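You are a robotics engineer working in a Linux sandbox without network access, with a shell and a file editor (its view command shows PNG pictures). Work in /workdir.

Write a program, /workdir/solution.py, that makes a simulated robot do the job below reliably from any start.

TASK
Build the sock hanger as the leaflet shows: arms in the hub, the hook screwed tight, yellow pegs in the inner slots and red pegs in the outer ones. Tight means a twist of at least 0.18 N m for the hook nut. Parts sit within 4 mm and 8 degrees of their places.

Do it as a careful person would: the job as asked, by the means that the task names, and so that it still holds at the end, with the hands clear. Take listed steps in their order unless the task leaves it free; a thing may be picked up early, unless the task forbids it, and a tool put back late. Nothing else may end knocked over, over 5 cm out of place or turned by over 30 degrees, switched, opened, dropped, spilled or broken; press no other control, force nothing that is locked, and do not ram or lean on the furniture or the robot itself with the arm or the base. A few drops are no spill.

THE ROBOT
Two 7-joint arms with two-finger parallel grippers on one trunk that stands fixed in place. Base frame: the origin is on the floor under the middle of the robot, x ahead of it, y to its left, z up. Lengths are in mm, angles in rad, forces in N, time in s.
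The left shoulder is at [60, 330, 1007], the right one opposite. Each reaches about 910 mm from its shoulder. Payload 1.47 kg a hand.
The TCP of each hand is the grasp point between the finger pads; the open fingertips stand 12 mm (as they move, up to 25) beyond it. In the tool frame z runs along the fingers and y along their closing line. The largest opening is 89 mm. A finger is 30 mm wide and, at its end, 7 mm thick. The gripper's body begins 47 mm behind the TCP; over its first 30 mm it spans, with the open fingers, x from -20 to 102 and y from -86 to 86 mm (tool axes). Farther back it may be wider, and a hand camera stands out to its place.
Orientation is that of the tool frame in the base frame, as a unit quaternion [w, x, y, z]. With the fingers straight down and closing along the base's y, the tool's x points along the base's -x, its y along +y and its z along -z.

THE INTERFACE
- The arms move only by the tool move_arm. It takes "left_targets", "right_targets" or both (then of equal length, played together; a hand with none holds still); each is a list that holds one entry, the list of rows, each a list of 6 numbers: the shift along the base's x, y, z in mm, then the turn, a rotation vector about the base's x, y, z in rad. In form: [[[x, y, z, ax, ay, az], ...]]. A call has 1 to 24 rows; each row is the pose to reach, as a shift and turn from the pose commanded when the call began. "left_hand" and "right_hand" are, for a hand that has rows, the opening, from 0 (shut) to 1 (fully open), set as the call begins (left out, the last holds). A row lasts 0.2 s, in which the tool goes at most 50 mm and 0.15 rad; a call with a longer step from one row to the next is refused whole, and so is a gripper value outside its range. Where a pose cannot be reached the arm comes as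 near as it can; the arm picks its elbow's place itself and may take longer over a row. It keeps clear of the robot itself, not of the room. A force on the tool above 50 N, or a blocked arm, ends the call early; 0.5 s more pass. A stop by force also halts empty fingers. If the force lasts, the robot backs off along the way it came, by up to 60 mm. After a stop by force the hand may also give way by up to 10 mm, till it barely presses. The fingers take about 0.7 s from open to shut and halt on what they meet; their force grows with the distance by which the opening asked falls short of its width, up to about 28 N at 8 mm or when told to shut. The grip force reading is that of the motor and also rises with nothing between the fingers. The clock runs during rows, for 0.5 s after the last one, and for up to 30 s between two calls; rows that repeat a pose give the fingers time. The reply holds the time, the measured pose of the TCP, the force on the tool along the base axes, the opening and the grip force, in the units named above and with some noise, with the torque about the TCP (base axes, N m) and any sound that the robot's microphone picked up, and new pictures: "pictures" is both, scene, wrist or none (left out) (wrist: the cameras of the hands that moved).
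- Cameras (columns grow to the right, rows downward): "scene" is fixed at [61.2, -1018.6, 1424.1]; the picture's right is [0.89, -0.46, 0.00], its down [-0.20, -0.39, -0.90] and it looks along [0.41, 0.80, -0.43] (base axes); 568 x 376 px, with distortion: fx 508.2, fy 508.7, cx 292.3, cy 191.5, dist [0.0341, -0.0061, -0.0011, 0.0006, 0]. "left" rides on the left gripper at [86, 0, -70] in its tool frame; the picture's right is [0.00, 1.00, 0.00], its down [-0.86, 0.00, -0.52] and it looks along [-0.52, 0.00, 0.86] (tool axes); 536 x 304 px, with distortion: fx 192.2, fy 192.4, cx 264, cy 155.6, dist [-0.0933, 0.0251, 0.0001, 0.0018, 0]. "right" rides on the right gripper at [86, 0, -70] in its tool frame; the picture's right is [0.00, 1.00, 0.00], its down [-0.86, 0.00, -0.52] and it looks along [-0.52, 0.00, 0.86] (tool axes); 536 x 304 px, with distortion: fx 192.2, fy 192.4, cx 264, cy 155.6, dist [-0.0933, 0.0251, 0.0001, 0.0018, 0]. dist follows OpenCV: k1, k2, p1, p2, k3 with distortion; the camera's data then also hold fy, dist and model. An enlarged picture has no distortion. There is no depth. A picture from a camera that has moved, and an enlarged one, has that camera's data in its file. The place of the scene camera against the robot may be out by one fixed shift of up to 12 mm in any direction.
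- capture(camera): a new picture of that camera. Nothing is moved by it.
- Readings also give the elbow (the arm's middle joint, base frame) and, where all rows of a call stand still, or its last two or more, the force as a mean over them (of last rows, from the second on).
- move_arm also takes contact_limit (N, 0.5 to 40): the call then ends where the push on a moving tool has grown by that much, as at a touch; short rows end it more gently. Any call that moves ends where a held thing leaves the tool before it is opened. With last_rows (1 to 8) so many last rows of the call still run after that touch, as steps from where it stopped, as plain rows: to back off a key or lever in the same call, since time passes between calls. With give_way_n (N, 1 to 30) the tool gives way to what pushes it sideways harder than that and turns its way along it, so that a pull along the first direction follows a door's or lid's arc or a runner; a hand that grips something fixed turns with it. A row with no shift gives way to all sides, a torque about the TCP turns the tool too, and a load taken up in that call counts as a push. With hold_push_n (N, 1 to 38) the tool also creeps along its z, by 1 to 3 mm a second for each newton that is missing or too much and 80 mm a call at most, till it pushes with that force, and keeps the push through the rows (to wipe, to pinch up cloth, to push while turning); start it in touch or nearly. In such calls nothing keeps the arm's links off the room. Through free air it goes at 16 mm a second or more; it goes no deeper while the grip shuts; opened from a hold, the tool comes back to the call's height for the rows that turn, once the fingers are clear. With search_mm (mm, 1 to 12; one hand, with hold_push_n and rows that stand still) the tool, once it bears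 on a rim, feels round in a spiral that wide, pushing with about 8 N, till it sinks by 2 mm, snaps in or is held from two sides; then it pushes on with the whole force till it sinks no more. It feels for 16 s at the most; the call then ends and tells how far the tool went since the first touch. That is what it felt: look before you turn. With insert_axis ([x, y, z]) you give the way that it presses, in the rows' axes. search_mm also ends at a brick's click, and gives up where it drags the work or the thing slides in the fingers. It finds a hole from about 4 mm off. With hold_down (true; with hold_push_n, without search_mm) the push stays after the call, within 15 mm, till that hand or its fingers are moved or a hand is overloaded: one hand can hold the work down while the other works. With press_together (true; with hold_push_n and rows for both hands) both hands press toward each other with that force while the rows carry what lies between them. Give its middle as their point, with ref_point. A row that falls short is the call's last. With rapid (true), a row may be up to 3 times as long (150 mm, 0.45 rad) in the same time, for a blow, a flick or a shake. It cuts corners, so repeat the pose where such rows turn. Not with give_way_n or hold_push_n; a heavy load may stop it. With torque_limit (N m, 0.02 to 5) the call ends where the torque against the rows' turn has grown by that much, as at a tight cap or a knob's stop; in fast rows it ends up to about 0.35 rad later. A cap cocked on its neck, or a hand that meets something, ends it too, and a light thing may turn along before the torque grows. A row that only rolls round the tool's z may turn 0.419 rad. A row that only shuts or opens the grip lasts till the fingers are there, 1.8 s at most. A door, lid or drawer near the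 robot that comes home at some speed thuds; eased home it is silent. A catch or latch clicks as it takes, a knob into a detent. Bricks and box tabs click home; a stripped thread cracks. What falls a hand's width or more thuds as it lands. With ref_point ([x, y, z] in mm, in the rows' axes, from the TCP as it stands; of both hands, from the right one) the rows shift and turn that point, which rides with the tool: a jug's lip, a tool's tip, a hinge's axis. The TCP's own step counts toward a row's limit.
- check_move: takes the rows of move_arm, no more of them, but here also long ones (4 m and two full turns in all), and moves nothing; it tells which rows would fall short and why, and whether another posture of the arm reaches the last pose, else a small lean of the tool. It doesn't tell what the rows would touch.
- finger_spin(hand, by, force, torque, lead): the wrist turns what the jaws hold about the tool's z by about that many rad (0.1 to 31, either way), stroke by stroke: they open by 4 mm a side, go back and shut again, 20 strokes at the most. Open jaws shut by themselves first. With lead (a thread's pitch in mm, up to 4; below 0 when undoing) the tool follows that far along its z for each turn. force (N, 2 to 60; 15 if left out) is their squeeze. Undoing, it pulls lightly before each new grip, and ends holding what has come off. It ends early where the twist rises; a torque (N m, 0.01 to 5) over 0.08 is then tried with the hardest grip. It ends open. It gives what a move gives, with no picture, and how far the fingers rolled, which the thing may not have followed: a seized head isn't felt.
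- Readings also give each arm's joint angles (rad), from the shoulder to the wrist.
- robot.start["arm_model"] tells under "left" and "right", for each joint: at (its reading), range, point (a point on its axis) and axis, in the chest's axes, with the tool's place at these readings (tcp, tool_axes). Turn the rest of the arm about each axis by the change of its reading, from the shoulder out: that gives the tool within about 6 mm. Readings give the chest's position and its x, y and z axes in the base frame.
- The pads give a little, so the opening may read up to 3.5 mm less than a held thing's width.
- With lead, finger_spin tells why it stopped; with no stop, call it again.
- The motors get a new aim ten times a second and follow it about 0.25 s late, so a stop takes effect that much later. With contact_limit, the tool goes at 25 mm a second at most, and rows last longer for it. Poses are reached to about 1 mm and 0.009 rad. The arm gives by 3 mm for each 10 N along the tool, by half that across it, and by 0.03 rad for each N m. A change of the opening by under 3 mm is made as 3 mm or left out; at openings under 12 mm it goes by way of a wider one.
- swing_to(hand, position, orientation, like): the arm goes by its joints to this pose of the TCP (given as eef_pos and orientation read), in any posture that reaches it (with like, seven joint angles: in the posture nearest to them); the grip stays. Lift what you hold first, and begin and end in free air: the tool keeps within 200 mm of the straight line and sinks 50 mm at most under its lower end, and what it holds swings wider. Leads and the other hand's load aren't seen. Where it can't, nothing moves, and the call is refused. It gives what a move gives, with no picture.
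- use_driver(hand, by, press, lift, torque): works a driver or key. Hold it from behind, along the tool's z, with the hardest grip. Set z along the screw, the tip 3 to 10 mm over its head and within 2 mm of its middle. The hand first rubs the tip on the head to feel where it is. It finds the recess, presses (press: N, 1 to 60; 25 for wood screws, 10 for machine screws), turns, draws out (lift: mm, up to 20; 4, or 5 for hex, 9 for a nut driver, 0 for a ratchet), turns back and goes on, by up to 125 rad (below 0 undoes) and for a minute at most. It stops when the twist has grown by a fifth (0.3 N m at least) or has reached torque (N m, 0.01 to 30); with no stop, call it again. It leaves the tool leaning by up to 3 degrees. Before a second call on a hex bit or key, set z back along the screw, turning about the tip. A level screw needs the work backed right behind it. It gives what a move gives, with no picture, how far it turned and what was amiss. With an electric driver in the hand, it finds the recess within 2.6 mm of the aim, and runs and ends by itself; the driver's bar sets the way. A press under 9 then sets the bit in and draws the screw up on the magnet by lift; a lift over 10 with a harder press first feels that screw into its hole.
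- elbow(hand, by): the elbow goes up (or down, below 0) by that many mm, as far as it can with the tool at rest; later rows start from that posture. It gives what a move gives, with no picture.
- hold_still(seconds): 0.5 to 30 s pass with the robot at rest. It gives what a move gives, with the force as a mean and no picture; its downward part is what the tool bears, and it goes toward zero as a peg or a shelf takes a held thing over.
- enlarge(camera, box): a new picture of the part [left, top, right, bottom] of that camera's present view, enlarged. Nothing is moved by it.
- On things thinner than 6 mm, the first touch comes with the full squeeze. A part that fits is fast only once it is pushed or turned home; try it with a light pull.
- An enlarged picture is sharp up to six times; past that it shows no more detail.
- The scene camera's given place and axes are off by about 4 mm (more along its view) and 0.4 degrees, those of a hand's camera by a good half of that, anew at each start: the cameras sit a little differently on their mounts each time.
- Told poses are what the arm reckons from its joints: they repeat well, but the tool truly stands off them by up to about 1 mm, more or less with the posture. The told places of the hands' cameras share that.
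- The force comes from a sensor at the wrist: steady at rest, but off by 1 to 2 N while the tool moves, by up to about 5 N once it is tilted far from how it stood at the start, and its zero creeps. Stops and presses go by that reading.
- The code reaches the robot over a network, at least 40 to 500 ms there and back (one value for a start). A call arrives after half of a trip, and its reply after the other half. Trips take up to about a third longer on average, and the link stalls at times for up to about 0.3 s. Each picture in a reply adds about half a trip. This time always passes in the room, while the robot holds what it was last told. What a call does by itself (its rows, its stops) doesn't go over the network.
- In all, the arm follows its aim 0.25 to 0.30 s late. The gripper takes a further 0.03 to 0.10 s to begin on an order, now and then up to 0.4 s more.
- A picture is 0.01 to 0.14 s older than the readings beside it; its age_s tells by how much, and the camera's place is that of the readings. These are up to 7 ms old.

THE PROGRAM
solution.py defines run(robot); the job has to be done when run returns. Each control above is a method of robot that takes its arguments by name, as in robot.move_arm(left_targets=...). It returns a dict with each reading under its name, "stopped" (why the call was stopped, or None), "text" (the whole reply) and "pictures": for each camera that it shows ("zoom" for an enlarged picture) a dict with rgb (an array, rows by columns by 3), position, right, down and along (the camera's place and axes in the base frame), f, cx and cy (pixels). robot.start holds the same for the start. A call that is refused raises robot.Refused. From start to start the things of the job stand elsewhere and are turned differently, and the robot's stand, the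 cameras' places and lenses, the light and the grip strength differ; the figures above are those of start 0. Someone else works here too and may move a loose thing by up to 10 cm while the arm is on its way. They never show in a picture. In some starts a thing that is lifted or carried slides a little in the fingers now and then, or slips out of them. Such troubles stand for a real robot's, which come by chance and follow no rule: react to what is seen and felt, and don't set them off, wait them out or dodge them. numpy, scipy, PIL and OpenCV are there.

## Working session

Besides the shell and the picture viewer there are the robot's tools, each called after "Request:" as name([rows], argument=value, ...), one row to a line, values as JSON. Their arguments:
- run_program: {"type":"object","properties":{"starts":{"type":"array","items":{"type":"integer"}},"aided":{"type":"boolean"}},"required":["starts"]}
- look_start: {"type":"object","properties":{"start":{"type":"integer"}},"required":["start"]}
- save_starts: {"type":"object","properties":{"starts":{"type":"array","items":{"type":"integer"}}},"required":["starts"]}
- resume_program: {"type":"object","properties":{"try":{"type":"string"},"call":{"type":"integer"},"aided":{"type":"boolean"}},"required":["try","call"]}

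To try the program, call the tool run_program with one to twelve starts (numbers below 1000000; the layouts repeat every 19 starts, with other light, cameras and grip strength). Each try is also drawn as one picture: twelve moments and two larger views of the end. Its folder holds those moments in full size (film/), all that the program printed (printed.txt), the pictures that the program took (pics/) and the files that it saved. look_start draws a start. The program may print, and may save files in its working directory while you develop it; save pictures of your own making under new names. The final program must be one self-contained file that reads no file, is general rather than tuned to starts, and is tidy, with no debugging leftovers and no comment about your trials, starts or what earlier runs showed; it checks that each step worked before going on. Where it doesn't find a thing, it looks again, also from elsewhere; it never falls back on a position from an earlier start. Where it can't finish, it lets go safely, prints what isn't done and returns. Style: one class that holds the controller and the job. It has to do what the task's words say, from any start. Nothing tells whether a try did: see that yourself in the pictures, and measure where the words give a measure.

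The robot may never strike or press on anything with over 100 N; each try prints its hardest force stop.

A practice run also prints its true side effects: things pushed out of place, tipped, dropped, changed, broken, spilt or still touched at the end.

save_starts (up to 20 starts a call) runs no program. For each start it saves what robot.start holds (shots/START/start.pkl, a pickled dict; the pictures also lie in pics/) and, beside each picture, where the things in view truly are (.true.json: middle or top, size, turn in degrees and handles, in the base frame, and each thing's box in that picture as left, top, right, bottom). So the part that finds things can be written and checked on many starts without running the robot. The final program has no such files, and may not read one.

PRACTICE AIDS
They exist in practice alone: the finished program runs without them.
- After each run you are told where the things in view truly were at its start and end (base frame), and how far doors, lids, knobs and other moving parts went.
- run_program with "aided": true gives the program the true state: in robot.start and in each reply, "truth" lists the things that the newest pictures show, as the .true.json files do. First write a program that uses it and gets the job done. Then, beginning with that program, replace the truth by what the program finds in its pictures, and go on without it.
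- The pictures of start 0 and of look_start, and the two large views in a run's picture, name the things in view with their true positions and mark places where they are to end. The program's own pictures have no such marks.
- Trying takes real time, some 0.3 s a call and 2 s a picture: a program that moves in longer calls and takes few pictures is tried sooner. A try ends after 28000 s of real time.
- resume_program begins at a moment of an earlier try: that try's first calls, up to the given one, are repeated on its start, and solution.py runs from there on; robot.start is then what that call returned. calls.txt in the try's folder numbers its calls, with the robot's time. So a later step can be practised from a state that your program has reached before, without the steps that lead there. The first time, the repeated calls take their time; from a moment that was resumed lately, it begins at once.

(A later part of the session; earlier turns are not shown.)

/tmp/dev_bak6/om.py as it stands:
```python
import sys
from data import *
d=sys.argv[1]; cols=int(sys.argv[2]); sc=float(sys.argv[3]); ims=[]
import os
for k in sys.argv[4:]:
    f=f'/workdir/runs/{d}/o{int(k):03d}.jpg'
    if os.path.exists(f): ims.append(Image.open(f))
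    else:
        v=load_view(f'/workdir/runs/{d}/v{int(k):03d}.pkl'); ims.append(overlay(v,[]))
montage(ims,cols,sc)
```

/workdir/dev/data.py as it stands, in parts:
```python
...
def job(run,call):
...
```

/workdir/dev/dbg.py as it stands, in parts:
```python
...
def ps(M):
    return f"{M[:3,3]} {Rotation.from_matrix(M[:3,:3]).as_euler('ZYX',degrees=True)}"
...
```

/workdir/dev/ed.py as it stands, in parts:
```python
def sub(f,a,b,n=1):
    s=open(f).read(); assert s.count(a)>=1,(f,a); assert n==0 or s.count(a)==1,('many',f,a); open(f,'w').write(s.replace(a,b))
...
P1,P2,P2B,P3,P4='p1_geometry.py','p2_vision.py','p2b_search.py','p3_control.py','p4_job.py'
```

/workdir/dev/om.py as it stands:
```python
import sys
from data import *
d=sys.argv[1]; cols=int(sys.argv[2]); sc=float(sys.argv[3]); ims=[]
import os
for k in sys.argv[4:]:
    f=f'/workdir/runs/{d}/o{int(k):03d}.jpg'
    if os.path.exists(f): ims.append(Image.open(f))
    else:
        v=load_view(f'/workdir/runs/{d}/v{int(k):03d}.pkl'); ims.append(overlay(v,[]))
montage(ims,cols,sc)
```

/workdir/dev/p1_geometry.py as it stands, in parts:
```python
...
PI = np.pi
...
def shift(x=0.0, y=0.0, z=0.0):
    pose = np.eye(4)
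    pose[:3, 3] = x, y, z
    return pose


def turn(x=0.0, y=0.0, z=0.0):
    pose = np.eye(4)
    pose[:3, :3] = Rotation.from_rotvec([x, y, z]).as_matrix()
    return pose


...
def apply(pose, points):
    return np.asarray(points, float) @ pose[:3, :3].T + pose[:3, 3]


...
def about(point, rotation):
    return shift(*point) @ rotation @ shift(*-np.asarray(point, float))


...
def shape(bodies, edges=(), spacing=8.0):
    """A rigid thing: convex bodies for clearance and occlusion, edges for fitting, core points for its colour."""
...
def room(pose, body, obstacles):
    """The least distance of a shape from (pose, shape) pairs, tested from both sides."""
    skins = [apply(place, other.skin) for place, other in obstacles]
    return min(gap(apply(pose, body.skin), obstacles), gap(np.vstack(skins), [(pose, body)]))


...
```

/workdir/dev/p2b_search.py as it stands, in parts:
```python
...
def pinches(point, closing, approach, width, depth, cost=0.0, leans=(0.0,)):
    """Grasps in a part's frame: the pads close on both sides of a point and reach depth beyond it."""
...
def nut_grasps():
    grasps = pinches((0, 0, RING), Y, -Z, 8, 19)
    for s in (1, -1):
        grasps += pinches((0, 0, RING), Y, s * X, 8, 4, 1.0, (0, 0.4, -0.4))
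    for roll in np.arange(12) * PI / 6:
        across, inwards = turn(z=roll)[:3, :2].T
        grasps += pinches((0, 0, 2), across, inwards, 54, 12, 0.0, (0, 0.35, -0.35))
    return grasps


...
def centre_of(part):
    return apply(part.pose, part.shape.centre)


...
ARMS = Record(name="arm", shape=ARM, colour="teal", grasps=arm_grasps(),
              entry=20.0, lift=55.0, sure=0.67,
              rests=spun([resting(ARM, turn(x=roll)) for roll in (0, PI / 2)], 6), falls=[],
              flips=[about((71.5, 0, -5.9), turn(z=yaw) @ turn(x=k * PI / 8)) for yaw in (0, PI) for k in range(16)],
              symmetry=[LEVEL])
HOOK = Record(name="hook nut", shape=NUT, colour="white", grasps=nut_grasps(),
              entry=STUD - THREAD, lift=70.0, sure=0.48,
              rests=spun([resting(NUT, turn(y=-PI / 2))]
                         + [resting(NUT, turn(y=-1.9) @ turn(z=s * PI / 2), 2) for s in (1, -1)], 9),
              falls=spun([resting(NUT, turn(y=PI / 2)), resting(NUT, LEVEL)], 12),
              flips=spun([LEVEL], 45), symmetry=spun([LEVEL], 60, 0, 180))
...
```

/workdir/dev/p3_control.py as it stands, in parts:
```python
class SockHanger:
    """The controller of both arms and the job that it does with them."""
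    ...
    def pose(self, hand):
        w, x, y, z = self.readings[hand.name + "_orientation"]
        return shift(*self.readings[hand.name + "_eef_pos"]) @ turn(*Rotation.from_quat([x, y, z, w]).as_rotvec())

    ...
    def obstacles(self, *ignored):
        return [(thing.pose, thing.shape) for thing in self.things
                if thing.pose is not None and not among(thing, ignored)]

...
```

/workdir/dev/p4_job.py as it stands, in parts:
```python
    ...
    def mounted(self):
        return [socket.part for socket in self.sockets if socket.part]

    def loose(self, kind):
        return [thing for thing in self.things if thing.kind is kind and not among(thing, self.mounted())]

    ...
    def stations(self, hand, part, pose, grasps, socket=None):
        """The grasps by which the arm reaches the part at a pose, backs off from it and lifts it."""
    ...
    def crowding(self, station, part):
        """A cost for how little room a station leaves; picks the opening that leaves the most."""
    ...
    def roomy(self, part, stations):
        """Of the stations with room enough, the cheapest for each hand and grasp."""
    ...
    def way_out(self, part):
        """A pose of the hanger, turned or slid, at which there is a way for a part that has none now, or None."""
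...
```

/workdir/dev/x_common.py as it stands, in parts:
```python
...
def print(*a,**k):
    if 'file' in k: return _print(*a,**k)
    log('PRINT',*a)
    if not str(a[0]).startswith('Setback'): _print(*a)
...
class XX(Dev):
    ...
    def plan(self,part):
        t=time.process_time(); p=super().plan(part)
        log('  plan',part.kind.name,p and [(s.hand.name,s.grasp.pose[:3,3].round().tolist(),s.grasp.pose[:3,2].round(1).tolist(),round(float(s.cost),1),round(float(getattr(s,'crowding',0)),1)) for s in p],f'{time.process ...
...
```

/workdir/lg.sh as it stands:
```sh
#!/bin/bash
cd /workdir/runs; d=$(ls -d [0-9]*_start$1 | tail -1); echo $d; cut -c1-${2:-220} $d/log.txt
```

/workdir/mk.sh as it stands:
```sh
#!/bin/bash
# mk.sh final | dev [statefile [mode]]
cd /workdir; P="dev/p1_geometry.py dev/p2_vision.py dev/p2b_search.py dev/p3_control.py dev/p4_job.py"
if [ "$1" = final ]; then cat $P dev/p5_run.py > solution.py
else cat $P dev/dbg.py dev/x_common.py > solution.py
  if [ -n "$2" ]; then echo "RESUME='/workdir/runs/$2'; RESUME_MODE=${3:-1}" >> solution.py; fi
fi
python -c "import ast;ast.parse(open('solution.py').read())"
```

```bash
cd /workdir; ./lg.sh 78 200 | sed -n 1,400p | grep -n -i "nut\|PRINT" | head -30; ls runs/033_start78 | grep state; cd dev; python om.py ../runs/033_start78 2 0.9 93 94 95 96
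```

```text
99:  plan hook nut [('right', [10.0, -0.0, 2.0], [-1.0, 0.0, 0.0], 0.0, 0.0), ('left', [0.0, 0.0, 64.0], [0.0, 0.0, -1.0], 0.7, 0.0), ('left', [0.0, 0.0, 64.0], [0.0, 0.0, -1.0], 0.0, 0.0)] 1.0s call 218
101:PRINT Setback 1: the hook nut is no longer where it was
114:PRINT Setback 2: the hook nut has to be looked for
126:  plan hook nut None 0.5s call 289
127:  plan hook nut None 0.5s call 289
128:  plan hook nut None 0.5s call 289
129:  plan hook nut None 0.5s call 289
130:  plan hook nut None 0.5s call 289
133:PRINT Setback 3: there is no way to bring the hook nut to its place
143:  plan hook nut None 0.5s call 305
144:  plan hook nut None 0.5s call 305
145:  plan hook nut None 0.5s call 305
146:  plan hook nut None 0.5s call 305
147:  plan hook nut None 0.5s call 305
150:PRINT Setback 4: there is no way to bring the hook nut to its place
160:  plan hook nut None 0.5s call 321
161:  plan hook nut None 0.5s call 321
162:  plan hook nut None 0.5s call 321
163:  plan hook nut None 0.5s call 321
164:  plan hook nut None 0.5s call 321
167:PRINT Setback 5: there is no way to bring the hook nut to its place
177:  plan hook nut None 0.5s call 337
178:  plan hook nut None 0.6s call 337
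179:  plan hook nut None 0.5s call 337
180:  plan hook nut None 0.5s call 337
181:  plan hook nut None 0.5s call 337
184:PRINT Setback 6: there is no way to bring the hook nut to its place
194:  plan hook nut None 0.8s call 353
195:  plan hook nut None 0.8s call 353
196:  plan hook nut None 0.8s call 353
state_109.pkl
state_139.pkl
state_170.pkl
state_204.pkl
state_210.pkl
state_222.pkl
state_230.pkl
state_238.pkl
state_281.pkl
state_289.pkl
state_297.pkl
state_305.pkl
state_313.pkl
state_321.pkl
state_329.pkl
state_337.pkl
state_345.pkl
state_353.pkl
state_361.pkl
state_369.pkl
state_377.pkl
state_385.pkl
state_393.pkl
state_401.pkl
state_409.pkl
state_417.pkl
state_425.pkl
state_433.pkl
state_441.pkl
state_449.pkl
state_457.pkl
state_465.pkl
state_473.pkl
state_481.pkl
state_489.pkl
state_497.pkl
state_505.pkl
state_513.pkl
state_521.pkl
state_529.pkl
state_537.pkl
state_545.pkl
state_553.pkl
state_561.pkl
state_569.pkl
state_577.pkl
state_585.pkl
state_593.pkl
state_601.pkl
state_609.pkl
state_617.pkl
state_625.pkl
state_633.pkl
state_641.pkl
state_649.pkl
state_657.pkl
state_665.pkl
state_673.pkl
state_681.pkl
state_689.pkl
state_697.pkl
state_705.pkl
state_713.pkl
state_721.pkl
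state_729.pkl
state_737.pkl
state_745.pkl
state_75.pkl
state_753.pkl
state_761.pkl
state_769.pkl
state_777.pkl
state_785.pkl
state_793.pkl
state_801.pkl
state_809.pkl
state_817.pkl
state_825.pkl
state_833.pkl
state_841.pkl
state_849.pkl
state_857.pkl
state_865.pkl
state_873.pkl
```

View /tmp/m.png

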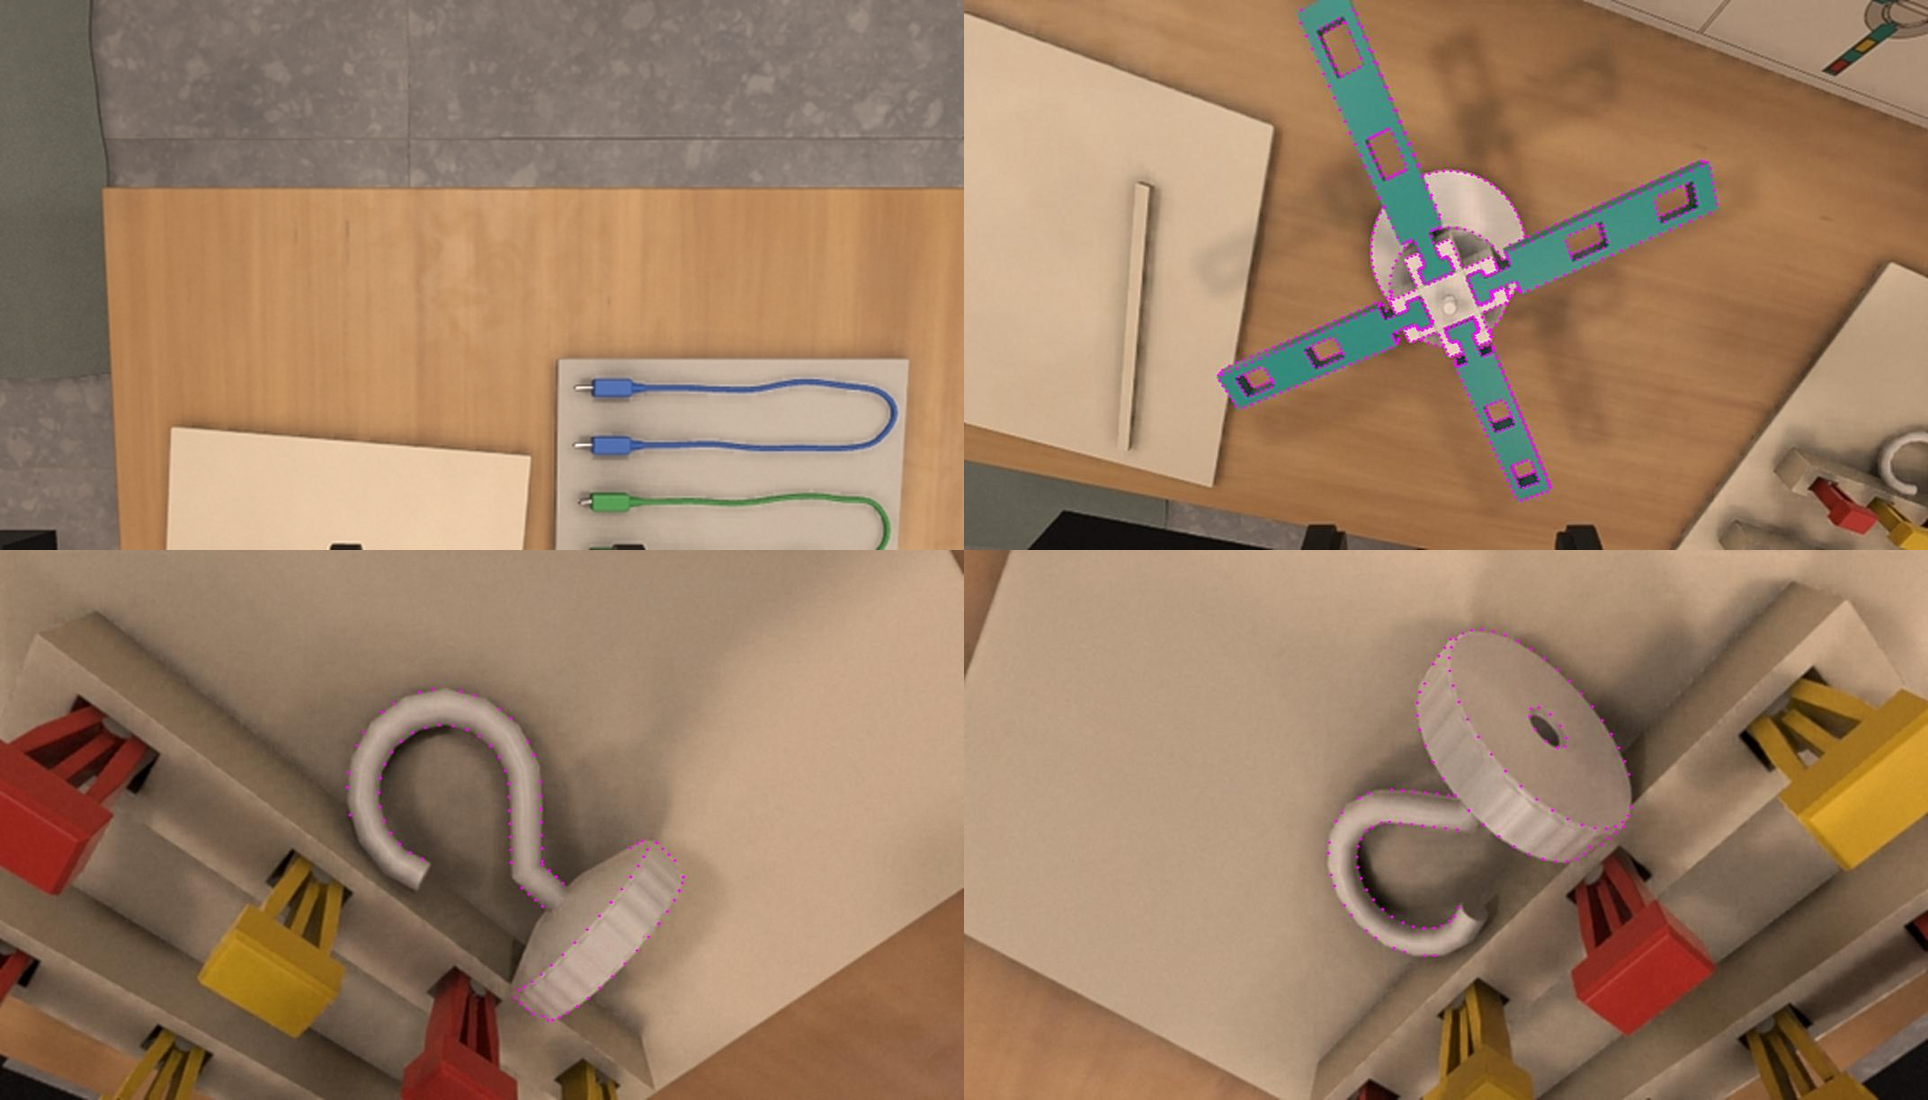

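```bash
cd /workdir/dev; cat ed.py; cat > /tmp/e.py <<'E'
from ed import *
sub(P2B,'''        grasps += pinches((0, 0, 2), across, inwards, 54, 12, 0.0, (0, 0.35, -0.35))
''','''        grasps += pinches((0, 0, 2), across, inwards, 54, 12, 0.0, (0, 0.35, -0.35))
        grasps += pinches(7 * Z - 26 * inwards, Z, inwards, 14, 9, 15.0)
''')
E
PYTHONPATH=. python /tmp/e.py
cat > /tmp/t.py <<'E'
from data import *
j=job('033_start78',289)
nut=j.loose(HOOK)[0]
print(nut.pose.round(2))
t=time.time()
st=[s for h in j.hands.values() for s in j.stations(h,nut,nut.pose,HOOK.grasps)]
for s in st: print(s.hand.name,s.grasp.width,s.tool[:3,2].round(2),round(s.cost,2),j.crowding(s,nut))
print(SockHanger.plan(j,nut) is not None,time.time()-t)
j.plan(nut)
E
PYTHONPATH=.:$PYTHONPATH python /tmp/t.py; cat x_common.py | head -120
```

```text
def sub(f,a,b,n=1):
    s=open(f).read(); assert s.count(a)>=1,(f,a); assert n==0 or s.count(a)==1,('many',f,a); open(f,'w').write(s.replace(a,b))
def block(f,start,end,new):
    s=open(f).read(); assert s.count(start)==1,(start,s.count(start)); i=s.index(start); j=s.index(end,i+len(start)) if end else len(s); open(f,'w').write(s[:i]+new+s[j:])
P1,P2,P2B,P3,P4='p1_geometry.py','p2_vision.py','p2b_search.py','p3_control.py','p4_job.py'
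[[   0.95   -0.31    0.05  437.4 ]
 [  -0.13   -0.26    0.96 -265.99]
 [  -0.29   -0.91   -0.29  777.37]
 [   0.      0.      0.      1.  ]]
left 54 [-0.31 -0.26 -0.91] 0.42 inf
left 54 [-0.31 -0.57 -0.76] 0.87 inf
left 54 [-0.31 -0.26 -0.91] 0.43 inf
left 54 [-0.31 -0.57 -0.76] 0.87 inf
left 14 [-0.31 -0.26 -0.91] 3.44 0.0
left 14 [-0.31 -0.26 -0.91] 3.44 0.0
left 54 [ 0.66 -0.25 -0.71] 1.19 inf
left 54 [ 0.64  0.1  -0.76] 1.03 inf
left 54 [ 0.66 -0.25 -0.71] 1.19 inf
left 54 [ 0.64  0.1  -0.76] 0.85 inf
left 14 [ 0.66 -0.25 -0.71] 4.11 inf
left 14 [ 0.66 -0.25 -0.71] 4.11 inf
left 54 [ 0.2  -0.29 -0.93] 0.76 inf
left 54 [ 0.2   0.05 -0.98] 0.21 inf
left 54 [ 0.2  -0.29 -0.93] 0.75 inf
left 54 [ 0.2   0.05 -0.98] 0.21 inf
left 14 [ 0.2  -0.29 -0.93] 3.63 4.174583075136623
left 14 [ 0.2  -0.29 -0.93] 3.62 4.174583075136623
right 54 [-0.31 -0.26 -0.91] 0.26 inf
right 54 [-0.28  0.08 -0.96] 0.27 inf
right 54 [-0.31 -0.57 -0.76] 0.87 inf
right 54 [-0.31 -0.26 -0.91] 0.26 inf
right 54 [-0.31 -0.57 -0.76] 0.87 inf
right 54 [-0.28  0.08 -0.96] 0.27 inf
right 14 [-0.31 -0.26 -0.91] 3.26 0.0
right 14 [-0.31 -0.26 -0.91] 3.26 0.0
right 54 [-0.75 -0.16 -0.65] 1.06 inf
right 54 [-0.69  0.18 -0.71] 1.02 inf
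right 54 [-0.75 -0.16 -0.65] 1.06 inf
right 54 [-0.69  0.18 -0.71] 1.02 inf
right 14 [-0.75 -0.16 -0.65] 4.06 0.0
right 14 [-0.75 -0.16 -0.65] 4.06 inf
right 54 [ 0.66 -0.25 -0.71] 1.32 inf
right 54 [ 0.66 -0.25 -0.71] 1.32 inf
right 14 [ 0.66 -0.25 -0.71] 4.36 inf
right 14 [ 0.66 -0.25 -0.71] 4.36 inf
right 54 [ 0.2  -0.29 -0.93] 0.36 inf
right 54 [ 0.17 -0.6  -0.78] 0.81 inf
right 54 [ 0.2  -0.29 -0.93] 0.36 inf
right 54 [ 0.17 -0.6  -0.78] 0.89 inf
right 14 [ 0.2  -0.29 -0.93] 3.23 4.174583075136623
right 14 [ 0.2  -0.29 -0.93] 3.23 4.174583075136623
True 2.9974758625030518
import traceback
LOG=open('log.txt','w')
def log(*a):
    print(*a,file=LOG); LOG.flush()
_print=print
def print(*a,**k):
    if 'file' in k: return _print(*a,**k)
    log('PRINT',*a)
    if not str(a[0]).startswith('Setback'): _print(*a)
KINDS={k.name:k for k in (ARMS,HOOK,YELLOW,RED,HUBS)}
_locate=locate
def locate(views,body,colour,guesses,*a,**k):
    t=time.process_time(); r=_locate(views,body,colour,guesses,*a,**k)
    g=min(guesses,key=lambda g:apart(g,r.pose)[0]+60*apart(g,r.pose)[1]); d=between(g,r.pose)
    who=[f.name for f in traceback.extract_stack()[-6:-1] if f.name not in('spot','find_hanger','<genexpr>','identify','best_of')][-1]
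    log(f'    loc {who} {colour} v{[v.n for v in views]} s={r.score:.2f} n={r.count} d={d[:3].round(1)} {np.degrees(d[3:]).round(1)}')
    for v in views:
        v.items=getattr(v,'items',[])+[(body,r.pose)]; overlay(v,[(body,r.pose)]).save(f'o{v.n:03d}.jpg')
    return r
class XX(Dev):
    calls=0
    def save(self):
        d=dict(vars(self)); d.pop('robot'); d['readings']={k:v for k,v in self.readings.items() if k!='pictures'}; d['wide_views']=[] if self.mounted() else self.wide_views
        pickle.dump(d,open(f'state_{self.calls}.pkl','wb'))
    def call(self,c,**a):
        self.calls+=1
        r=super().call(c,**a)
        if r.get('stopped'): log('    stop',self.calls,r['stopped'][:100])
        for l in r.get('text','').split('\n'):
            if 'sound' in l or 'heard' in l or 'microphone' in l: log('    SOUND',self.calls,l)
        return r
    @classmethod
    def load(cls,robot,f):
        j=cls.__new__(cls); vars(j).update(pickle.load(open(f,'rb'))); j.robot=robot
        for t in j.things:
            if t.kind: t.kind=KINDS[t.kind.name]; t.shape=t.kind.shape
            else: t.shape=LEAFLET if t is j.leaflet else RACK
            vars(t).setdefault('rack',None)
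        for s in j.sockets: s.kind=KINDS[s.kind.name]
        import glob,os
        if not j.wide_views: j.wide_views=pickle.load(open(min(glob.glob(os.path.dirname(f)+'/state_*.pkl'),key=lambda g:-os.path.getsize(g)),'rb'))['wide_views']
        vars(j).setdefault('wary',False); vars(j).setdefault('surveyed',True); vars(j).setdefault('placed',True); [vars(s).setdefault('setbacks',0) for s in j.sockets]
        j.misses=[(KINDS[k.name],c) for k,c in j.misses]
        return j
    def st(self,hand,tag=''):
        r=self.readings; n=hand.name
        log(tag,ps(self.pose(hand)),'F',r[n+'_contact_force'],'T',r[n+'_wrist_torque'],'w',r[n+'_gripper_width'],'q7',r[n+'_joint angles'][6])
    def plan(self,part):
        t=time.process_time(); p=super().plan(part)
        log('  plan',part.kind.name,p and [(s.hand.name,s.grasp.pose[:3,3].round().tolist(),s.grasp.pose[:3,2].round(1).tolist(),round(float(s.cost),1),round(float(getattr(s,'crowding',0)),1)) for s in p],f'{time.process_time()-t:.1f}s call {self.calls}'); return p
    def next_step(self):
        self.save(); log('STEP call',self.calls,'t',self.readings['clock'],'mounted',len(self.mounted()),'hub',ps(self.hub.pose)); super().next_step()
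    def take_stock(self):
        if self.calls and not getattr(self,'resumed',0): self.save(); log('STOCK call',self.calls)
        if getattr(self,'resumed',0)==1: self.resumed=0; return
        self.resumed=0
        super().take_stock()
    def survey(self):
        t=time.process_time(); super().survey()
        log('SURVEY',f'{time.process_time()-t:.0f}s table {self.table:.1f}',[(t.kind.name[:3],*apply(t.pose,t.shape.centre).round().astype(int).tolist()) for t in self.things if t.kind and not among(t,self.mounted())])
    def route(self,hand,goal,margin):
        c=self.clearance(hand,goal,self.obstacles(hand.load),self.stance(self.hands[OTHER[hand.name]]))
        if margin==0 and c<3: log('  TIGHT GOAL',round(c,1),[f.name for f in traceback.extract_stack()[-4:-2]])
        return super().route(hand,goal,margin)
    def put_down(self,hand):
        part=hand.load; super().put_down(hand); log('PRINT put down',ps(part.pose))
    def calibrate(self,hand):
        super().calibrate(hand); log('calib',hand.name,ps(hand.trim))
    def move_hanger(self,g):
        log('better place',None if g is None else ps(g),self.awkwardness(self.hub.pose[None,:2,3])); super().move_hanger(g); log('  hub now',ps(self.hub.pose))
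    def enters(self,hand,pose):
        part=hand.load; ok=super().enters(hand,pose); log('  enters',ok,'dz',round((part.pose-pose)[2,3],1),self.force(hand)); return ok
    def note_mounted(self,part):
        ok=super().note_mounted(part)
        if ok:
            s=[s for s in self.sockets if s.part is part][0]; log('  MOUNTED',part.kind.name,ps(inv(s.holder.pose@s.place)@part.pose))
        return ok
    def press(self,hand,push,zero):
        if push==0: self.st(hand,'  stroke end')
        c=self.calls; super().press(hand,push,zero)
        if push>20: self.st(hand,f'  pressed {self.calls-c}')
    def prove_twist(self,*a):
        c=self.calls; t=super().prove_twist(*a); log('  TWIST',round(t,2),self.calls-c); return t
    def view_nut(self):
        h=super().view_nut(); log('  nut height',round(h,2),'rel yaw',round(np.degrees(wrap(heading(self.stud.part.pose[:3,0])-heading(self.hub.pose[:3,0]))),1)); return h
    def drop(self,hand,where):
        if not INJECT or not hand.load or self.opening(hand)<2: return
        rng=self.__dict__.setdefault('rng',np.random.default_rng(INJECT[2]+int(abs(self.hub.pose[0,3])*10)))
        if self.__dict__.setdefault('drops',0)>=INJECT[1] or rng.random()>INJECT[0]*{'arm':1.5,'hook nut':3.5}.get(hand.load.kind.name,1): return
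        self.drops+=1
        if where=='way':
            goal=hand.aim.copy(); goal[:2,3]+=rng.uniform(.3,1)*(self.hub.pose[:2,3]-goal[:2,3]); goal[2,3]=max(goal[2,3],self.table+(215 if hand.load.shape is PEG else 180))
            if not self.travel(hand,goal,optional=True): return
        log('PRINT INJECTED DROP',hand.load.kind.name,where,ps(hand.load.pose))
        self.grip(hand,70); self.grip(hand,0)
    def take(self,part,station):
        super().take(part,station); self.drop(station.hand,'source'); self.drop(station.hand,'way')
    def lower(self,hand,pose,height,**k):
        if height==hand.load.kind.entry+14:
            self.drop(hand,'hover')
            if self.opening(hand)<2: return False
        return super().lower(hand,pose,height,**k)
    def enters(self,hand,pose):
        part=hand.load; ok=super().enters(hand,pose); log('  enters',ok,'dz',round((part.pose-pose)[2,3],1),self.force(hand)); return ok
INJECT=None
def run(robot):
    if RESUME:
        j=XX.load(robot,RESUME); j.resumed=RESUME_MODE
    else: j=XX(robot)
    j.build()
RESUME=None
```

```bash
cd /workdir; ./mk.sh dev 033_start78/state_281.pkl 1
```

```text
(no output)
```

Request:
resume_program(try="033_start78", call=281)

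```text
start 78: the program ran to its end; ended at 1317 s after 483 calls; force stops 0; side effects: none; picture: runs/034_start78/film.png
truly, at the start (base frame, mm): sock hanger hub middle [499.0, 168.0, 798.0], turned 37.0 degrees; hanger arm middle [317.0, 376.0, 758.0], turned -104.0 degrees; hanger peg middle [326.0, -236.0, 784.0], turned -97.0 degrees; hanger peg middle [337.0, -133.0, 784.0], turned -97.0 degrees; hanger arm middle [305.0, 517.0, 754.0], turned 82.0 degrees; hanger peg middle [394.0, -297.0, 784.0], turned -97.0 degrees; hanger peg middle [320.0, -288.0, 784.0], turned -97.0 degrees; hanger arm middle [451.0, 516.0, 755.0], turned -43.0 degrees; hanger peg middle [406.0, -193.0, 784.0], turned -97.0 degrees; hanger peg middle [400.0, -245.0, 784.0], turned -97.0 degrees; hanger arm middle [566.0, 303.0, 748.0], turned 46.0 degrees; hanger peg middle [332.0, -185.0, 784.0], turned -97.0 degrees; hanger peg middle [412.0, -142.0, 784.0], turned -97.0 degrees; hook nut middle [522.0, -170.0, 773.0], turned 15.0 degrees; hanger peg board middle [418.0, -221.0, 758.0], turned -97.0 degrees; red plug middle [624.0, -343.0, 754.0], turned -90.0 degrees
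truly, at the end (base frame, mm): sock hanger hub middle [495.0, 165.0, 798.0], turned 35.0 degrees; hanger arm middle [454.0, 225.0, 835.0], turned 125.0 degrees; hanger peg middle [455.0, 224.0, 821.0], turned 124.0 degrees; hanger peg middle [429.0, 259.0, 821.0], turned 125.0 degrees; hanger arm middle [537.0, 105.0, 835.0], turned -55.0 degrees; hanger peg middle [536.0, 107.0, 821.0], turned -55.0 degrees; hanger peg middle [562.0, 71.0, 821.0], turned 125.0 degrees; hanger arm middle [436.0, 123.0, 835.0], turned -145.0 degrees; hanger peg middle [554.0, 206.0, 821.0], turned 35.0 degrees; hanger peg middle [590.0, 231.0, 821.0], turned -145.0 degrees; hanger arm middle [555.0, 207.0, 835.0], turned 35.0 degrees; hanger peg middle [436.0, 123.0, 821.0], turned -145.0 degrees; hanger peg middle [401.0, 99.0, 821.0], turned -144.0 degrees; hook nut middle [495.0, 165.0, 887.0], turned 150.0 degrees; hanger arm board middle [422.0, 419.0, 748.0], turned -95.0 degrees
The sock hanger is built.
```

```bash
cd /workdir/dev; cat > /tmp/mc.py <<'E'
from data import *
import os,re
half=int(sys.argv[1]); N=int(sys.argv[2])
runs={}
for d in sorted(glob.glob('/workdir/runs/0[23]*_start*')):
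    n=int(d.split('start')[1]); st=sorted(int(re.findall(r'state_(\d+)',f)[0]) for f in glob.glob(d+'/state_*.pkl'))
    if len(st)>12 and st[0]<100: runs[n%19]=(os.path.basename(d),st)
print(sorted(runs))
rng=np.random.default_rng(half)
out=[]
for L,(run,st) in sorted(runs.items()):
    if L%2!=half: continue
    by={}
    for c in st[:30]:
        try: j=job(run,c)
        except Exception as e: continue
        if j.placed and not any(h.load for h in j.hands.values()): by.setdefault((len(j.mounted()),j.tight),c)
    for key,kind in (((0,False),ARMS),((2,False),ARMS),((4,False),HOOK)):
        if key not in by: continue
        j=job(run,by[key]); bad=0; wo=0
        for k in range(N):
            parts=j.loose(kind)
            if not parts: break
            part=parts[rng.integers(len(parts))]; old=part.pose
            while 1:
                a=rng.uniform(0,2*PI); r=rng.uniform(30,100)
                part.pose=shift(r*np.cos(a),r*np.sin(a))@about(apply(old,part.shape.centre),turn(z=rng.uniform(-1.5,1.5)))@old
                if room(part.pose,part.shape,j.obstacles(part))>0 and centre_of(part)[0]>270: break
            p=SockHanger.plan(j,part)
            if not p:
                bad+=1; w=j.way_out(part); wo+=w is not None
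                if w is None:
                    n=len(j.roomy(part,[s for h in j.hands.values() for s in j.stations(h,part,part.pose,kind.grasps)]))
                    print('  NONE',run,by[key],kind.name,ps(part.pose),'starts',n,'room',round(room(part.pose,part.shape,j.obstacles(part))),flush=True); out.append((run,by[key],[t is part for t in j.things].index(True),part.pose))
            part.pose=old
        print(L,key,kind.name,'none',bad,'way out',wo,flush=True)
pickle.dump(out,open(f'/tmp/mc{half}.pkl','wb'))
E
export OMP_NUM_THREADS=1 OPENBLAS_NUM_THREADS=1; for h in 0 1; do PYTHONPATH=.:$PYTHONPATH timeout 1500 python /tmp/mc.py $h 10 > /tmp/mc$h.txt 2>&1 & done; wait; cat /tmp/mc0.txt /tmp/mc1.txt | grep -v "none 0"; cat /tmp/mc?.txt | grep -c "none 0"
```

```text
[0, 1, 2, 3, 4, 5, 6, 7, 8, 9, 10, 11, 12, 13, 14, 15, 16, 17, 18]
  NONE 033_start76 92 arm [764.55 323.65 763.76] [15.83  0.    0.  ] starts 0 room 4
0 (0, False) arm none 1 way out 0
  NONE 033_start76 289 arm [788.85 260.55 763.76] [83.15  0.    0.  ] starts 0 room 8
0 (2, False) arm none 1 way out 0
16 (4, False) hook nut none 1 way out 1
[0, 1, 2, 3, 4, 5, 6, 7, 8, 9, 10, 11, 12, 13, 14, 15, 16, 17, 18]
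<sys>:0: UserWarning: Gimbal lock detected. Setting third angle to zero since it is not possible to uniquely determine all angles.
  NONE 028_start22 210 hook nut [817.91 -58.64 769.93] [  1.77 -90.     0.  ] starts 2 room 18
3 (4, False) hook nut none 1 way out 0
  NONE 033_start85 85 arm [746.76 596.33 763.54] [-78.5   0.    0. ] starts 0 room 40
9 (0, False) arm none 1 way out 0
11 (4, False) hook nut none 1 way out 1
15 (4, False) hook nut none 4 way out 4
  NONE 033_start74 69 arm [764.28 548.62 764.19] [116.38   0.     0.  ] starts 0 room 29
17 (0, False) arm none 1 way out 0
  NONE 033_start74 132 arm [761.49 575.39 764.19] [108.14   0.     0.  ] starts 0 room 40
17 (2, False) arm none 1 way out 0
48
```

```bash
cd /workdir/runs; for d in 033_start80 032_start29; do echo == $d; awk '/plan hook nut/{f=1} f{print} /MOUNTED hook/{exit}' $d/log.txt | cut -c1-150 | tail -42; done; echo; awk '/MOUNTED hook/{f=1} f{print} /plan yellow/{exit}' 033_start74/log.txt | cut -c1-170
```

```text
== 033_start80
  plan hook nut [('right', [13.0, -0.0, -2.0], [-0.9, 0.0, 0.3], 0.4, 0.3), ('left', [0.0, 0.0, 64.0], [0.0, 0.0, -1.0], 0.8, 0.0), ('left', [0.0, 0.0
    loc approach white v[74] s=0.74 n=98 d=[-0.6  0.5  0.3] [-0.3 -0.4 -0.2]
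    loc close_in white v[75] s=0.57 n=68 d=[-0.6 -0.4  0.7] [-0.6  0.4 -0.3]
    loc check_load white v[76] s=0.56 n=66 d=[ 0.1  0.2 -0.1] [-0.3  0.  -0. ]
    loc check_load white v[76] s=0.46 n=62 d=[ 0.4  1.3 -0.6] [ 0.6 -0.2 -0.1]
  plan hook nut [('right', [12.0, 0.0, -2.0], [-0.9, -0.0, 0.4], 0.0, 0.0), ('left', [0.0, 0.0, 64.0], [0.0, 0.0, -1.0], 0.8, 0.0), ('left', [0.0, 0.0
    loc check_load white v[77] s=0.53 n=66 d=[-0.1  0.1  0.2] [-0.3 -0.1  0.1]
    loc check_load white v[77] s=0.54 n=66 d=[-0.1  0.4  0.4] [-0.8 -0.2  0.4]
    loc approach white v[78] s=0.65 n=68 d=[1.5 1.  0.1] [-0.2 -0.1  0.2]
    loc close_in white v[79] s=0.65 n=54 d=[-0.   0.6  0.1] [-0.3  0.2 -0.1]
    loc check_load white v[80] s=0.69 n=69 d=[ 0.1 -0.8 -0.2] [-0.1 -0.   0. ]
  plan hook nut [('left', [0.0, 0.0, 64.0], [-0.0, 0.0, -1.0], 0.0, 0.0), ('left', [0.0, 0.0, 64.0], [-0.0, 0.0, -1.0], 0.0, 0.0)] 0.0s call 251
    loc check_load white v[81] s=0.67 n=69 d=[-0.1 -0.4  0.3] [ 0.2 -0.2  0. ]
    loc check_load white v[82] s=0.69 n=69 d=[-0.1 -0.   0. ] [ 0.2 -0.  -0. ]
    loc sight None v[83] s=0.61 n=355 d=[0.4 0.3 1.7] [-0.1  0.1 -0.2]
    stop 260 stopped in row 7 (left hand): the force on the tool changed by as much as was asked; the commanded p
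  enters False dz 1.1 [ 0.1  0.  -0.1]
    loc check_load white v[84] s=0.65 n=68 d=[-0.1  0.  -0. ] [ 0.1  0.  -0. ]
    loc sight None v[85] s=0.53 n=349 d=[1.3 0.8 1.6] [-0.1  0.1  0. ]
    stop 268 stopped in row 8 (left hand): the force on the tool changed by as much as was asked; the commanded p
  enters False dz 1.4 [-0.2  0.2 -0.2]
    loc check_load white v[86] s=0.67 n=68 d=[-0.3 -0.5  0.3] [-0.3  0.2 -0. ]
    loc sight None v[87] s=0.53 n=348 d=[0.4 0.3 1.8] [-0.1  0.1  0. ]
    stop 276 stopped in row 7 (left hand): the force on the tool changed by as much as was asked; the commanded p
  enters True dz 1.3 [-0.5  0.1 -0.5]
    loc sight None v[88] s=0.50 n=316 d=[-0.2  0.9  2.9] [ 0.1  0.1 -0.1]
    loc sight None v[89] s=0.59 n=320 d=[-0.4 -1.2  1.7] [-0.   0.2  0.1]
    loc confirm white v[90] s=0.74 n=82 d=[-1.3 -1.   1.1] [-0.5  0.2 -0. ]
  MOUNTED hook nut [-1.47  0.69  1.13] [-0.04  0.57 -0.04]
== 032_start29
  plan hook nut [('right', [10.0, -0.0, 2.0], [-1.0, 0.0, 0.0], 0.0, 0.0), ('left', [0.0, 0.0, 64.0], [0.0, 0.0, -1.0], 0.7, 0.0), ('left', [0.0, 0.0,
    loc approach white v[93] s=0.75 n=109 d=[ 0.7 -0.   0.2] [ 0.9  0.5 -0.2]
    loc close_in white v[94] s=0.65 n=75 d=[-0.   0.8 -0.8] [-0.3 -0.5 -0.2]
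    loc check_load white v[95] s=0.63 n=75 d=[-0.4  0.5  0. ] [-0.5 -0.7 -0.2]
  plan hook nut [('right', [12.0, 1.0, 3.0], [-1.0, -0.0, -0.0], 0.0, 0.0), ('left', [0.0, 0.0, 64.0], [0.0, 0.0, -1.0], 0.7, 0.0), ('left', [0.0, 0.0
    loc check_load white v[96] s=0.66 n=75 d=[ 0.1  0.4 -0.6] [-0.3  0.   0.1]
    loc approach white v[97] s=0.63 n=84 d=[-0.   0.7  1.5] [-1.7  0.6  0.6]
    loc close_in white v[98] s=0.66 n=55 d=[-0.   0.1 -0.4] [-1.1 -0.9 -0.8]
    loc check_load white v[99] s=0.72 n=68 d=[-0.3 -0.1  0.2] [-0.5  0.1 -0.1]
  plan hook nut [('left', [2.0, 0.0, 64.0], [-0.0, -0.0, -1.0], 0.0, 0.0), ('left', [2.0, 0.0, 64.0], [-0.0, -0.0, -1.0], 0.0, 0.0)] 0.1s call 339
    loc check_load white v[100] s=0.67 n=68 d=[-0.8 -0.1  0.6] [0.  0.2 0.1]
    loc check_load white v[101] s=0.68 n=69 d=[ 0.3  0.1 -0.1] [ 0.  -0.1  0.1]
    loc sight None v[102] s=0.74 n=351 d=[ 0.  -0.4  0.3] [ 0.   0.  -0.2]
    stop 347 stopped in row 9 (left hand): the force on the tool changed by as much as was asked; the commanded p
  enters False dz 1.7 [ 0.   0.4 -0.3]
    loc check_load white v[103] s=0.65 n=68 d=[-0.1 -0.  -0. ] [-0.  -0.   0.1]
    loc sight None v[104] s=0.74 n=345 d=[0.9 0.9 0.5] [-0.1  0.1 -0.2]
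    stop 355 stopped in row 9 (left hand): the force on the tool changed by as much as was asked; the commanded p
  enters False dz 1.8 [-0.1  0.1 -0.3]
    loc check_load white v[105] s=0.65 n=68 d=[-0.3 -0.1 -0. ] [-0.1  0.1  0.1]
    loc sight None v[106] s=0.76 n=343 d=[1.2 0.4 0.3] [-0.   0.1  0. ]
    stop 363 stopped in row 9 (left hand): the force on the tool changed by as much as was asked; the commanded p
  enters False dz 1.0 [-0.1  0.3 -0.3]
    loc check_load white v[107] s=0.70 n=68 d=[ 0.2  0.1 -0.1] [-0.  -0.1  0.1]
    loc sight None v[108] s=0.77 n=353 d=[-0.  -0.4  0.2] [-0.1  0.   0.2]
    stop 371 stopped in row 9 (left hand): the force on the tool changed by as much as was asked; the commanded p
  enters False dz 1.4 [0.  0.3 0. ]
    loc check_load white v[109] s=0.63 n=69 d=[-0.4 -0.1  0.2] [-0.1  0.2  0.1]
    loc sight None v[110] s=0.78 n=343 d=[1.8 0.2 0.3] [-0.1  0.1  0.1]
    stop 379 stopped in row 9 (left hand): the force on the tool changed by as much as was asked; the commanded p
  enters True dz 0.8 [-0.5 -0.2 -1. ]
    loc sight None v[111] s=0.70 n=316 d=[ 0.7 -0.7  1.2] [0.  0.1 0.2]
    loc sight None v[112] s=0.79 n=317 d=[ 0.  -0.1  0.1] [-0.  -0.1 -0. ]
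    loc confirm white v[113] s=0.64 n=86 d=[-1.  -0.1  0.9] [-0.1  0.1  0.9]
  MOUNTED hook nut [-0.97  0.07  0.95] [ 0.86  0.11 -0.03]

  MOUNTED hook nut [-2.02 -0.15  1.15] [-1.    1.16 -0.03]
STEP call 254 t 412.8 mounted 5 hub [629.37 263.31 844.29] [28.91  0.    0.  ]
    loc view_hanger None v[84, 85] s=0.77 n=1178 d=[-1.  -0.3 -0.6] [-0.  -0.2 -0. ]
    loc view_nut white v[84, 85] s=0.58 n=208 d=[ 0.5 -0.2 -0.6] [-0.2 -0.1  5. ]
  nut height 6.37 rel yaw 0.1
    loc sight None v[86] s=0.77 n=316 d=[-0.4 -0.6 -0.1] [ 0.  -0.1 -0. ]
  stroke end [627.8 261.2 913.7] [ -96.89   -0.08 -179.91] F [0.3, -0.4, 3.9] T [0.1, 0.08, 0.02] w 8.0 q7 -1.482
  stroke end [627.4 261.2 911.9] [ -96.16    0.09 -179.92] F [-1.5, -0.5, 5.0] T [0.02, 0.21, 0.02] w 8.0 q7 -1.468
  stroke end [628.7 261.2 911.5] [-96.4    0.08 179.91] F [1.0, -0.6, 4.2] T [0.05, 0.0, 0.01] w 8.0 q7 -1.473
  stroke end [627.  260.7 910.8] [ -96.89   -0.08 -179.91] F [-0.1, -2.0, 4.7] T [0.01, 0.19, 0.01] w 8.0 q7 -1.484
  pressed 5 [629.  262.9 909.6] [ 83.35  -0.12 179.28] F [-1.1, 0.0, 26.3] T [0.05, 0.68, 0.03] w 8.0 q7 1.529
  stroke end [628.9 262.6 908.1] [ -96.65   -1.01 -179.21] F [-0.1, 2.1, 24.7] T [-0.66, 0.58, 0.02] w 8.0 q7 -1.491
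  pressed 5 [628.5 262.6 908.8] [ 83.19  -0.05 179.19] F [0.2, 0.1, 26.5] T [0.09, 0.7, -0.03] w 8.0 q7 1.531
  stroke end [629.3 265.1 907.4] [ -96.48    0.27 -179.45] F [2.0, 2.7, 24.8] T [0.15, 0.49, 0.03] w 8.0 q7 -1.454
  pressed 5 [629.1 262.1 910.4] [ 83.35  -0.05 179.19] F [0.1, 0.4, 25.7] T [-0.02, 0.57, 0.02] w 8.0 q7 1.548
  pressed 1 [629.  259.  909.1] [ -96.09   -1.31 -178.71] F [-1.3, -0.8, 27.9] T [-0.58, 0.43, 0.24] w 8.4 q7 -1.463
  TWIST 0.33 2
  stroke end [629.6 259.3 909.2] [ -97.31   -1.13 -178.71] F [-0.8, -1.1, 27.5] T [-0.57, 0.37, 0.32] w 8.4 q7 -1.482
    loc view_hanger None v[87, 88] s=0.18 n=1203 d=[-1.8 -1.5  0.2] [-0.1 -0.1  0.5]
    loc view_hanger None v[87, 88] s=0.73 n=1223 d=[-2.1 -2.  -0.8] [ 0.3 -0.1 -0.7]
    loc view_hanger None v[87, 88] s=0.73 n=1233 d=[ 0.   0.  -0.8] [ 0.3 -0.1  0. ]
    loc view_nut white v[87, 88] s=0.66 n=228 d=[ 0.5  0.1 -1.2] [-0.1  0.  -1.7]
  nut height 1.77 rel yaw -97.9
STEP call 370 t 615.5 mounted 5 hub [625.88 260.42 844.29] [0.16 0.   0.  ]
    loc inspect yellow v[89, 90] s=0.77 n=129 d=[ 0.4 -0.7 -0.2] [ 0.2 -0.1  0.6]
    loc inspect yellow v[89, 90] s=0.77 n=129 d=[-0.   0.1 -0. ] [-0.5  0.1  0.3]
  plan yellow peg [('left', [0.0, 0.0, 16.0], [0.0, 0.0, -1.0], 0.0, 0.0), ('left', [0.0, 0.0, 16.0], [0.0, 0.0, -1.0], 0.0, 0.1)] 0.6s call 379
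```

```bash
cd /workdir; ./mk.sh final; awk 'length>120' solution.py; wc -l solution.py; python -m pyflakes solution.py 2>&1 | head; grep -n "^class \|open(\|pickle\|print(" solution.py; cat dev/p2_vision.py dev/p5_run.py
```

```text
1916 solution.py
python3.13: No module named pyflakes
39:class Setback(Exception):
795:class SockHanger:
1896:                print(f"Setback {attempt + 1}: {setback}")
1903:                print(f"Clearing away: {setback}")
1904:        print(self.report())


# ---------------------------------------------------------------- pictures

def camera_pose(picture):
    return frame(picture["position"], picture["right"], picture["down"], picture["along"])


def make_view(rgb, f, middle, camera, blinds):
    """A distortion-free picture with its camera's pose and the (pose, shape) pairs that block it."""
    image = cv2.GaussianBlur(np.sqrt(rgb), (0, 0), 0.7)
    grain = np.median(norm(np.diff(image, axis=1), axis=2))
    return Record(rgb=rgb, image=image, threshold=max(0.011, 1.5 * grain), camera=camera, blinds=blinds,
                  f=f, middle=np.array(middle), size=np.array(rgb.shape[1::-1]), maps={})


def reduced(view, point):
    """The view at about a pixel for each mm at the point."""
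    scale = min(1.0, 1.1 * norm(point - view.camera[:3, 3]) / view.f)
    rgb = cv2.resize(view.rgb, None, fx=scale, fy=scale, interpolation=cv2.INTER_AREA)
    return make_view(rgb, view.f * scale, (view.middle + 0.5) * scale - 0.5, view.camera, view.blinds)


def project(view, points):
    local = (points - view.camera[:3, 3]) @ view.camera[:3, :3]
    return view.middle + view.f * local[..., :2] / np.maximum(local[..., 2:], 1.0)


def inside(view, pixels, border):
    return ((pixels >= border) & (pixels <= view.size - 1 - border)).all(-1)


def sample(image, pixels):
    pixels = pixels.astype(np.float32)
    return cv2.remap(image, pixels[..., 0], pixels[..., 1], cv2.INTER_LINEAR, borderMode=cv2.BORDER_REPLICATE)


def unblocked(view, points):
    """Which points lie behind none of the view's blinds."""
    eye, clear = view.camera[:3, 3], np.ones(len(points), bool)
    rays = unit(points - eye)
    for place, blind in view.blinds:
        near = clear & (norm(np.cross(rays, apply(place, blind.centre) - eye), axis=1) < blind.radius + 2)
        if near.any():
            back = inv(place)
            clear[near] = ~hidden(blind, apply(back, points[near]), apply(back, eye), 0.8)
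    return clear


def visible_edges(view, body, pose, border=3):
    """The edge samples that the view shows: their points in the body's frame, pixels and normals."""
    local_eye = apply(inv(pose), view.camera[:3, 3])
    points, tangents, radii = np.split(body.edges, [3, 6], axis=1)
    rays = unit(points - local_eye)
    across = np.cross(tangents, rays)
    points = points + unit(across) * radii
    world = apply(pose, points)
    pixels = project(view, world)
    along = unit(project(view, apply(pose, points + tangents)) - pixels)
    shown = inside(view, pixels, border) & (norm(across, axis=1) > 0.25) & ~hidden(body, points, local_eye, -0.25)
    shown[shown] = unblocked(view, world[shown])
    return points[shown], pixels[shown], np.c_[along[:, 1], -along[:, 0]][shown]


def find_edges(view, pixels, normals, window):
    """The offset along each normal to the likeliest edge within the window, and whether there is one."""
    offsets = np.arange(-window - 1, window + 1.1, 0.5)
    lines = pixels[:, None] + offsets[:, None] * normals[:, None]
    side = np.c_[-normals[:, 1], normals[:, 0]][:, None]
    profile = sum(sample(view.image, lines + k * side) for k in (-1.5, 0, 1.5)) / 3
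    slope = norm(profile[:, 2:] - profile[:, :-2], axis=2)
    before, here, after, offsets = slope[:, :-2], slope[:, 1:-1], slope[:, 2:], offsets[2:-2]
    peaks = (here >= before) & (here > after) & (here > view.threshold)
    merit = peaks * np.sqrt(here) * np.exp(-(offsets / (0.85 * window)) ** 2)
    best = np.arange(len(pixels)), merit.argmax(1)
    bend = np.minimum(before[best] - 2 * here[best] + after[best], -1e-9)
    return offsets[best[1]] + np.clip(0.25 * (before[best] - after[best]) / bend, -0.5, 0.5), merit[best] > 0


def match_edges(view, body, pose, window):
    points, pixels, normals = visible_edges(view, body, pose)
    if not len(points):
        return points, pixels, normals, 0
    offsets, found = find_edges(view, pixels, normals, window)
    return points[found], (pixels + offsets[:, None] * normals)[found], normals[found], len(points)


def edge_errors(view, pose, points, targets, normals):
    """Pixel errors with their derivatives by a nudge of the body and by a nudge of the camera."""
    relative = inv(view.camera) @ pose
    local = apply(relative, points)
    flat = local[:, :2] / local[:, 2:]
    errors = ((view.middle + view.f * flat - targets) * normals).sum(1)
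    slope = np.c_[normals, -(normals * flat).sum(1)] * view.f / local[:, 2:]
    own = slope @ relative[:3, :3]
    return errors, np.c_[own, np.cross(points, own)], -np.c_[slope, np.cross(local, slope)]


def fit(body, pose, views, windows, spread, pivot=None, trim=None):
    """Moves a pose until the body's edges lie on those of the views.

    spread is the expected error of the pose along and about the axes of pivot, by default the base's axes
    at the body's centre. With trim, the like spread of the camera's mount, the views' cameras are corrected
    too. The result's score is the share of the visible samples that lie on an edge.
    """
    pivot = shift(*apply(pose, body.centre)) if pivot is None else pivot
    offset = inv(pivot) @ pose
    stiffness = 1 / np.square(np.r_[spread, trim if trim else [1e-6] * 6])
    gone = np.zeros(12)
    for window in windows:
        matches = [match_edges(view, body, pivot @ offset, window) for view in views]
        for _ in range(3):
            terms = [edge_errors(view, pivot, apply(offset, points), targets, normals)
                     for view, (points, targets, normals, _) in zip(views, matches)]
            errors = np.concatenate([term[0] for term in terms])
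            slopes = np.vstack([np.c_[term[1], term[2]] for term in terms])
            weighted = slopes.T / (max(0.5, window / 4) ** 2 + errors ** 2) / 4
            step = -np.linalg.solve(weighted @ slopes + np.diag(stiffness), weighted @ errors + stiffness * gone)
            gone += step
            pivot = pivot @ nudge(step[:6])
            for view in views if trim else ():
                view.camera = view.camera @ nudge(step[6:])
    count = sum(match[3] for match in matches)
    return Record(pose=pivot @ offset, count=count, score=np.exp(-errors ** 2).sum() / max(count, 25 * len(views)))


def run(robot):
    SockHanger(robot).build()
```

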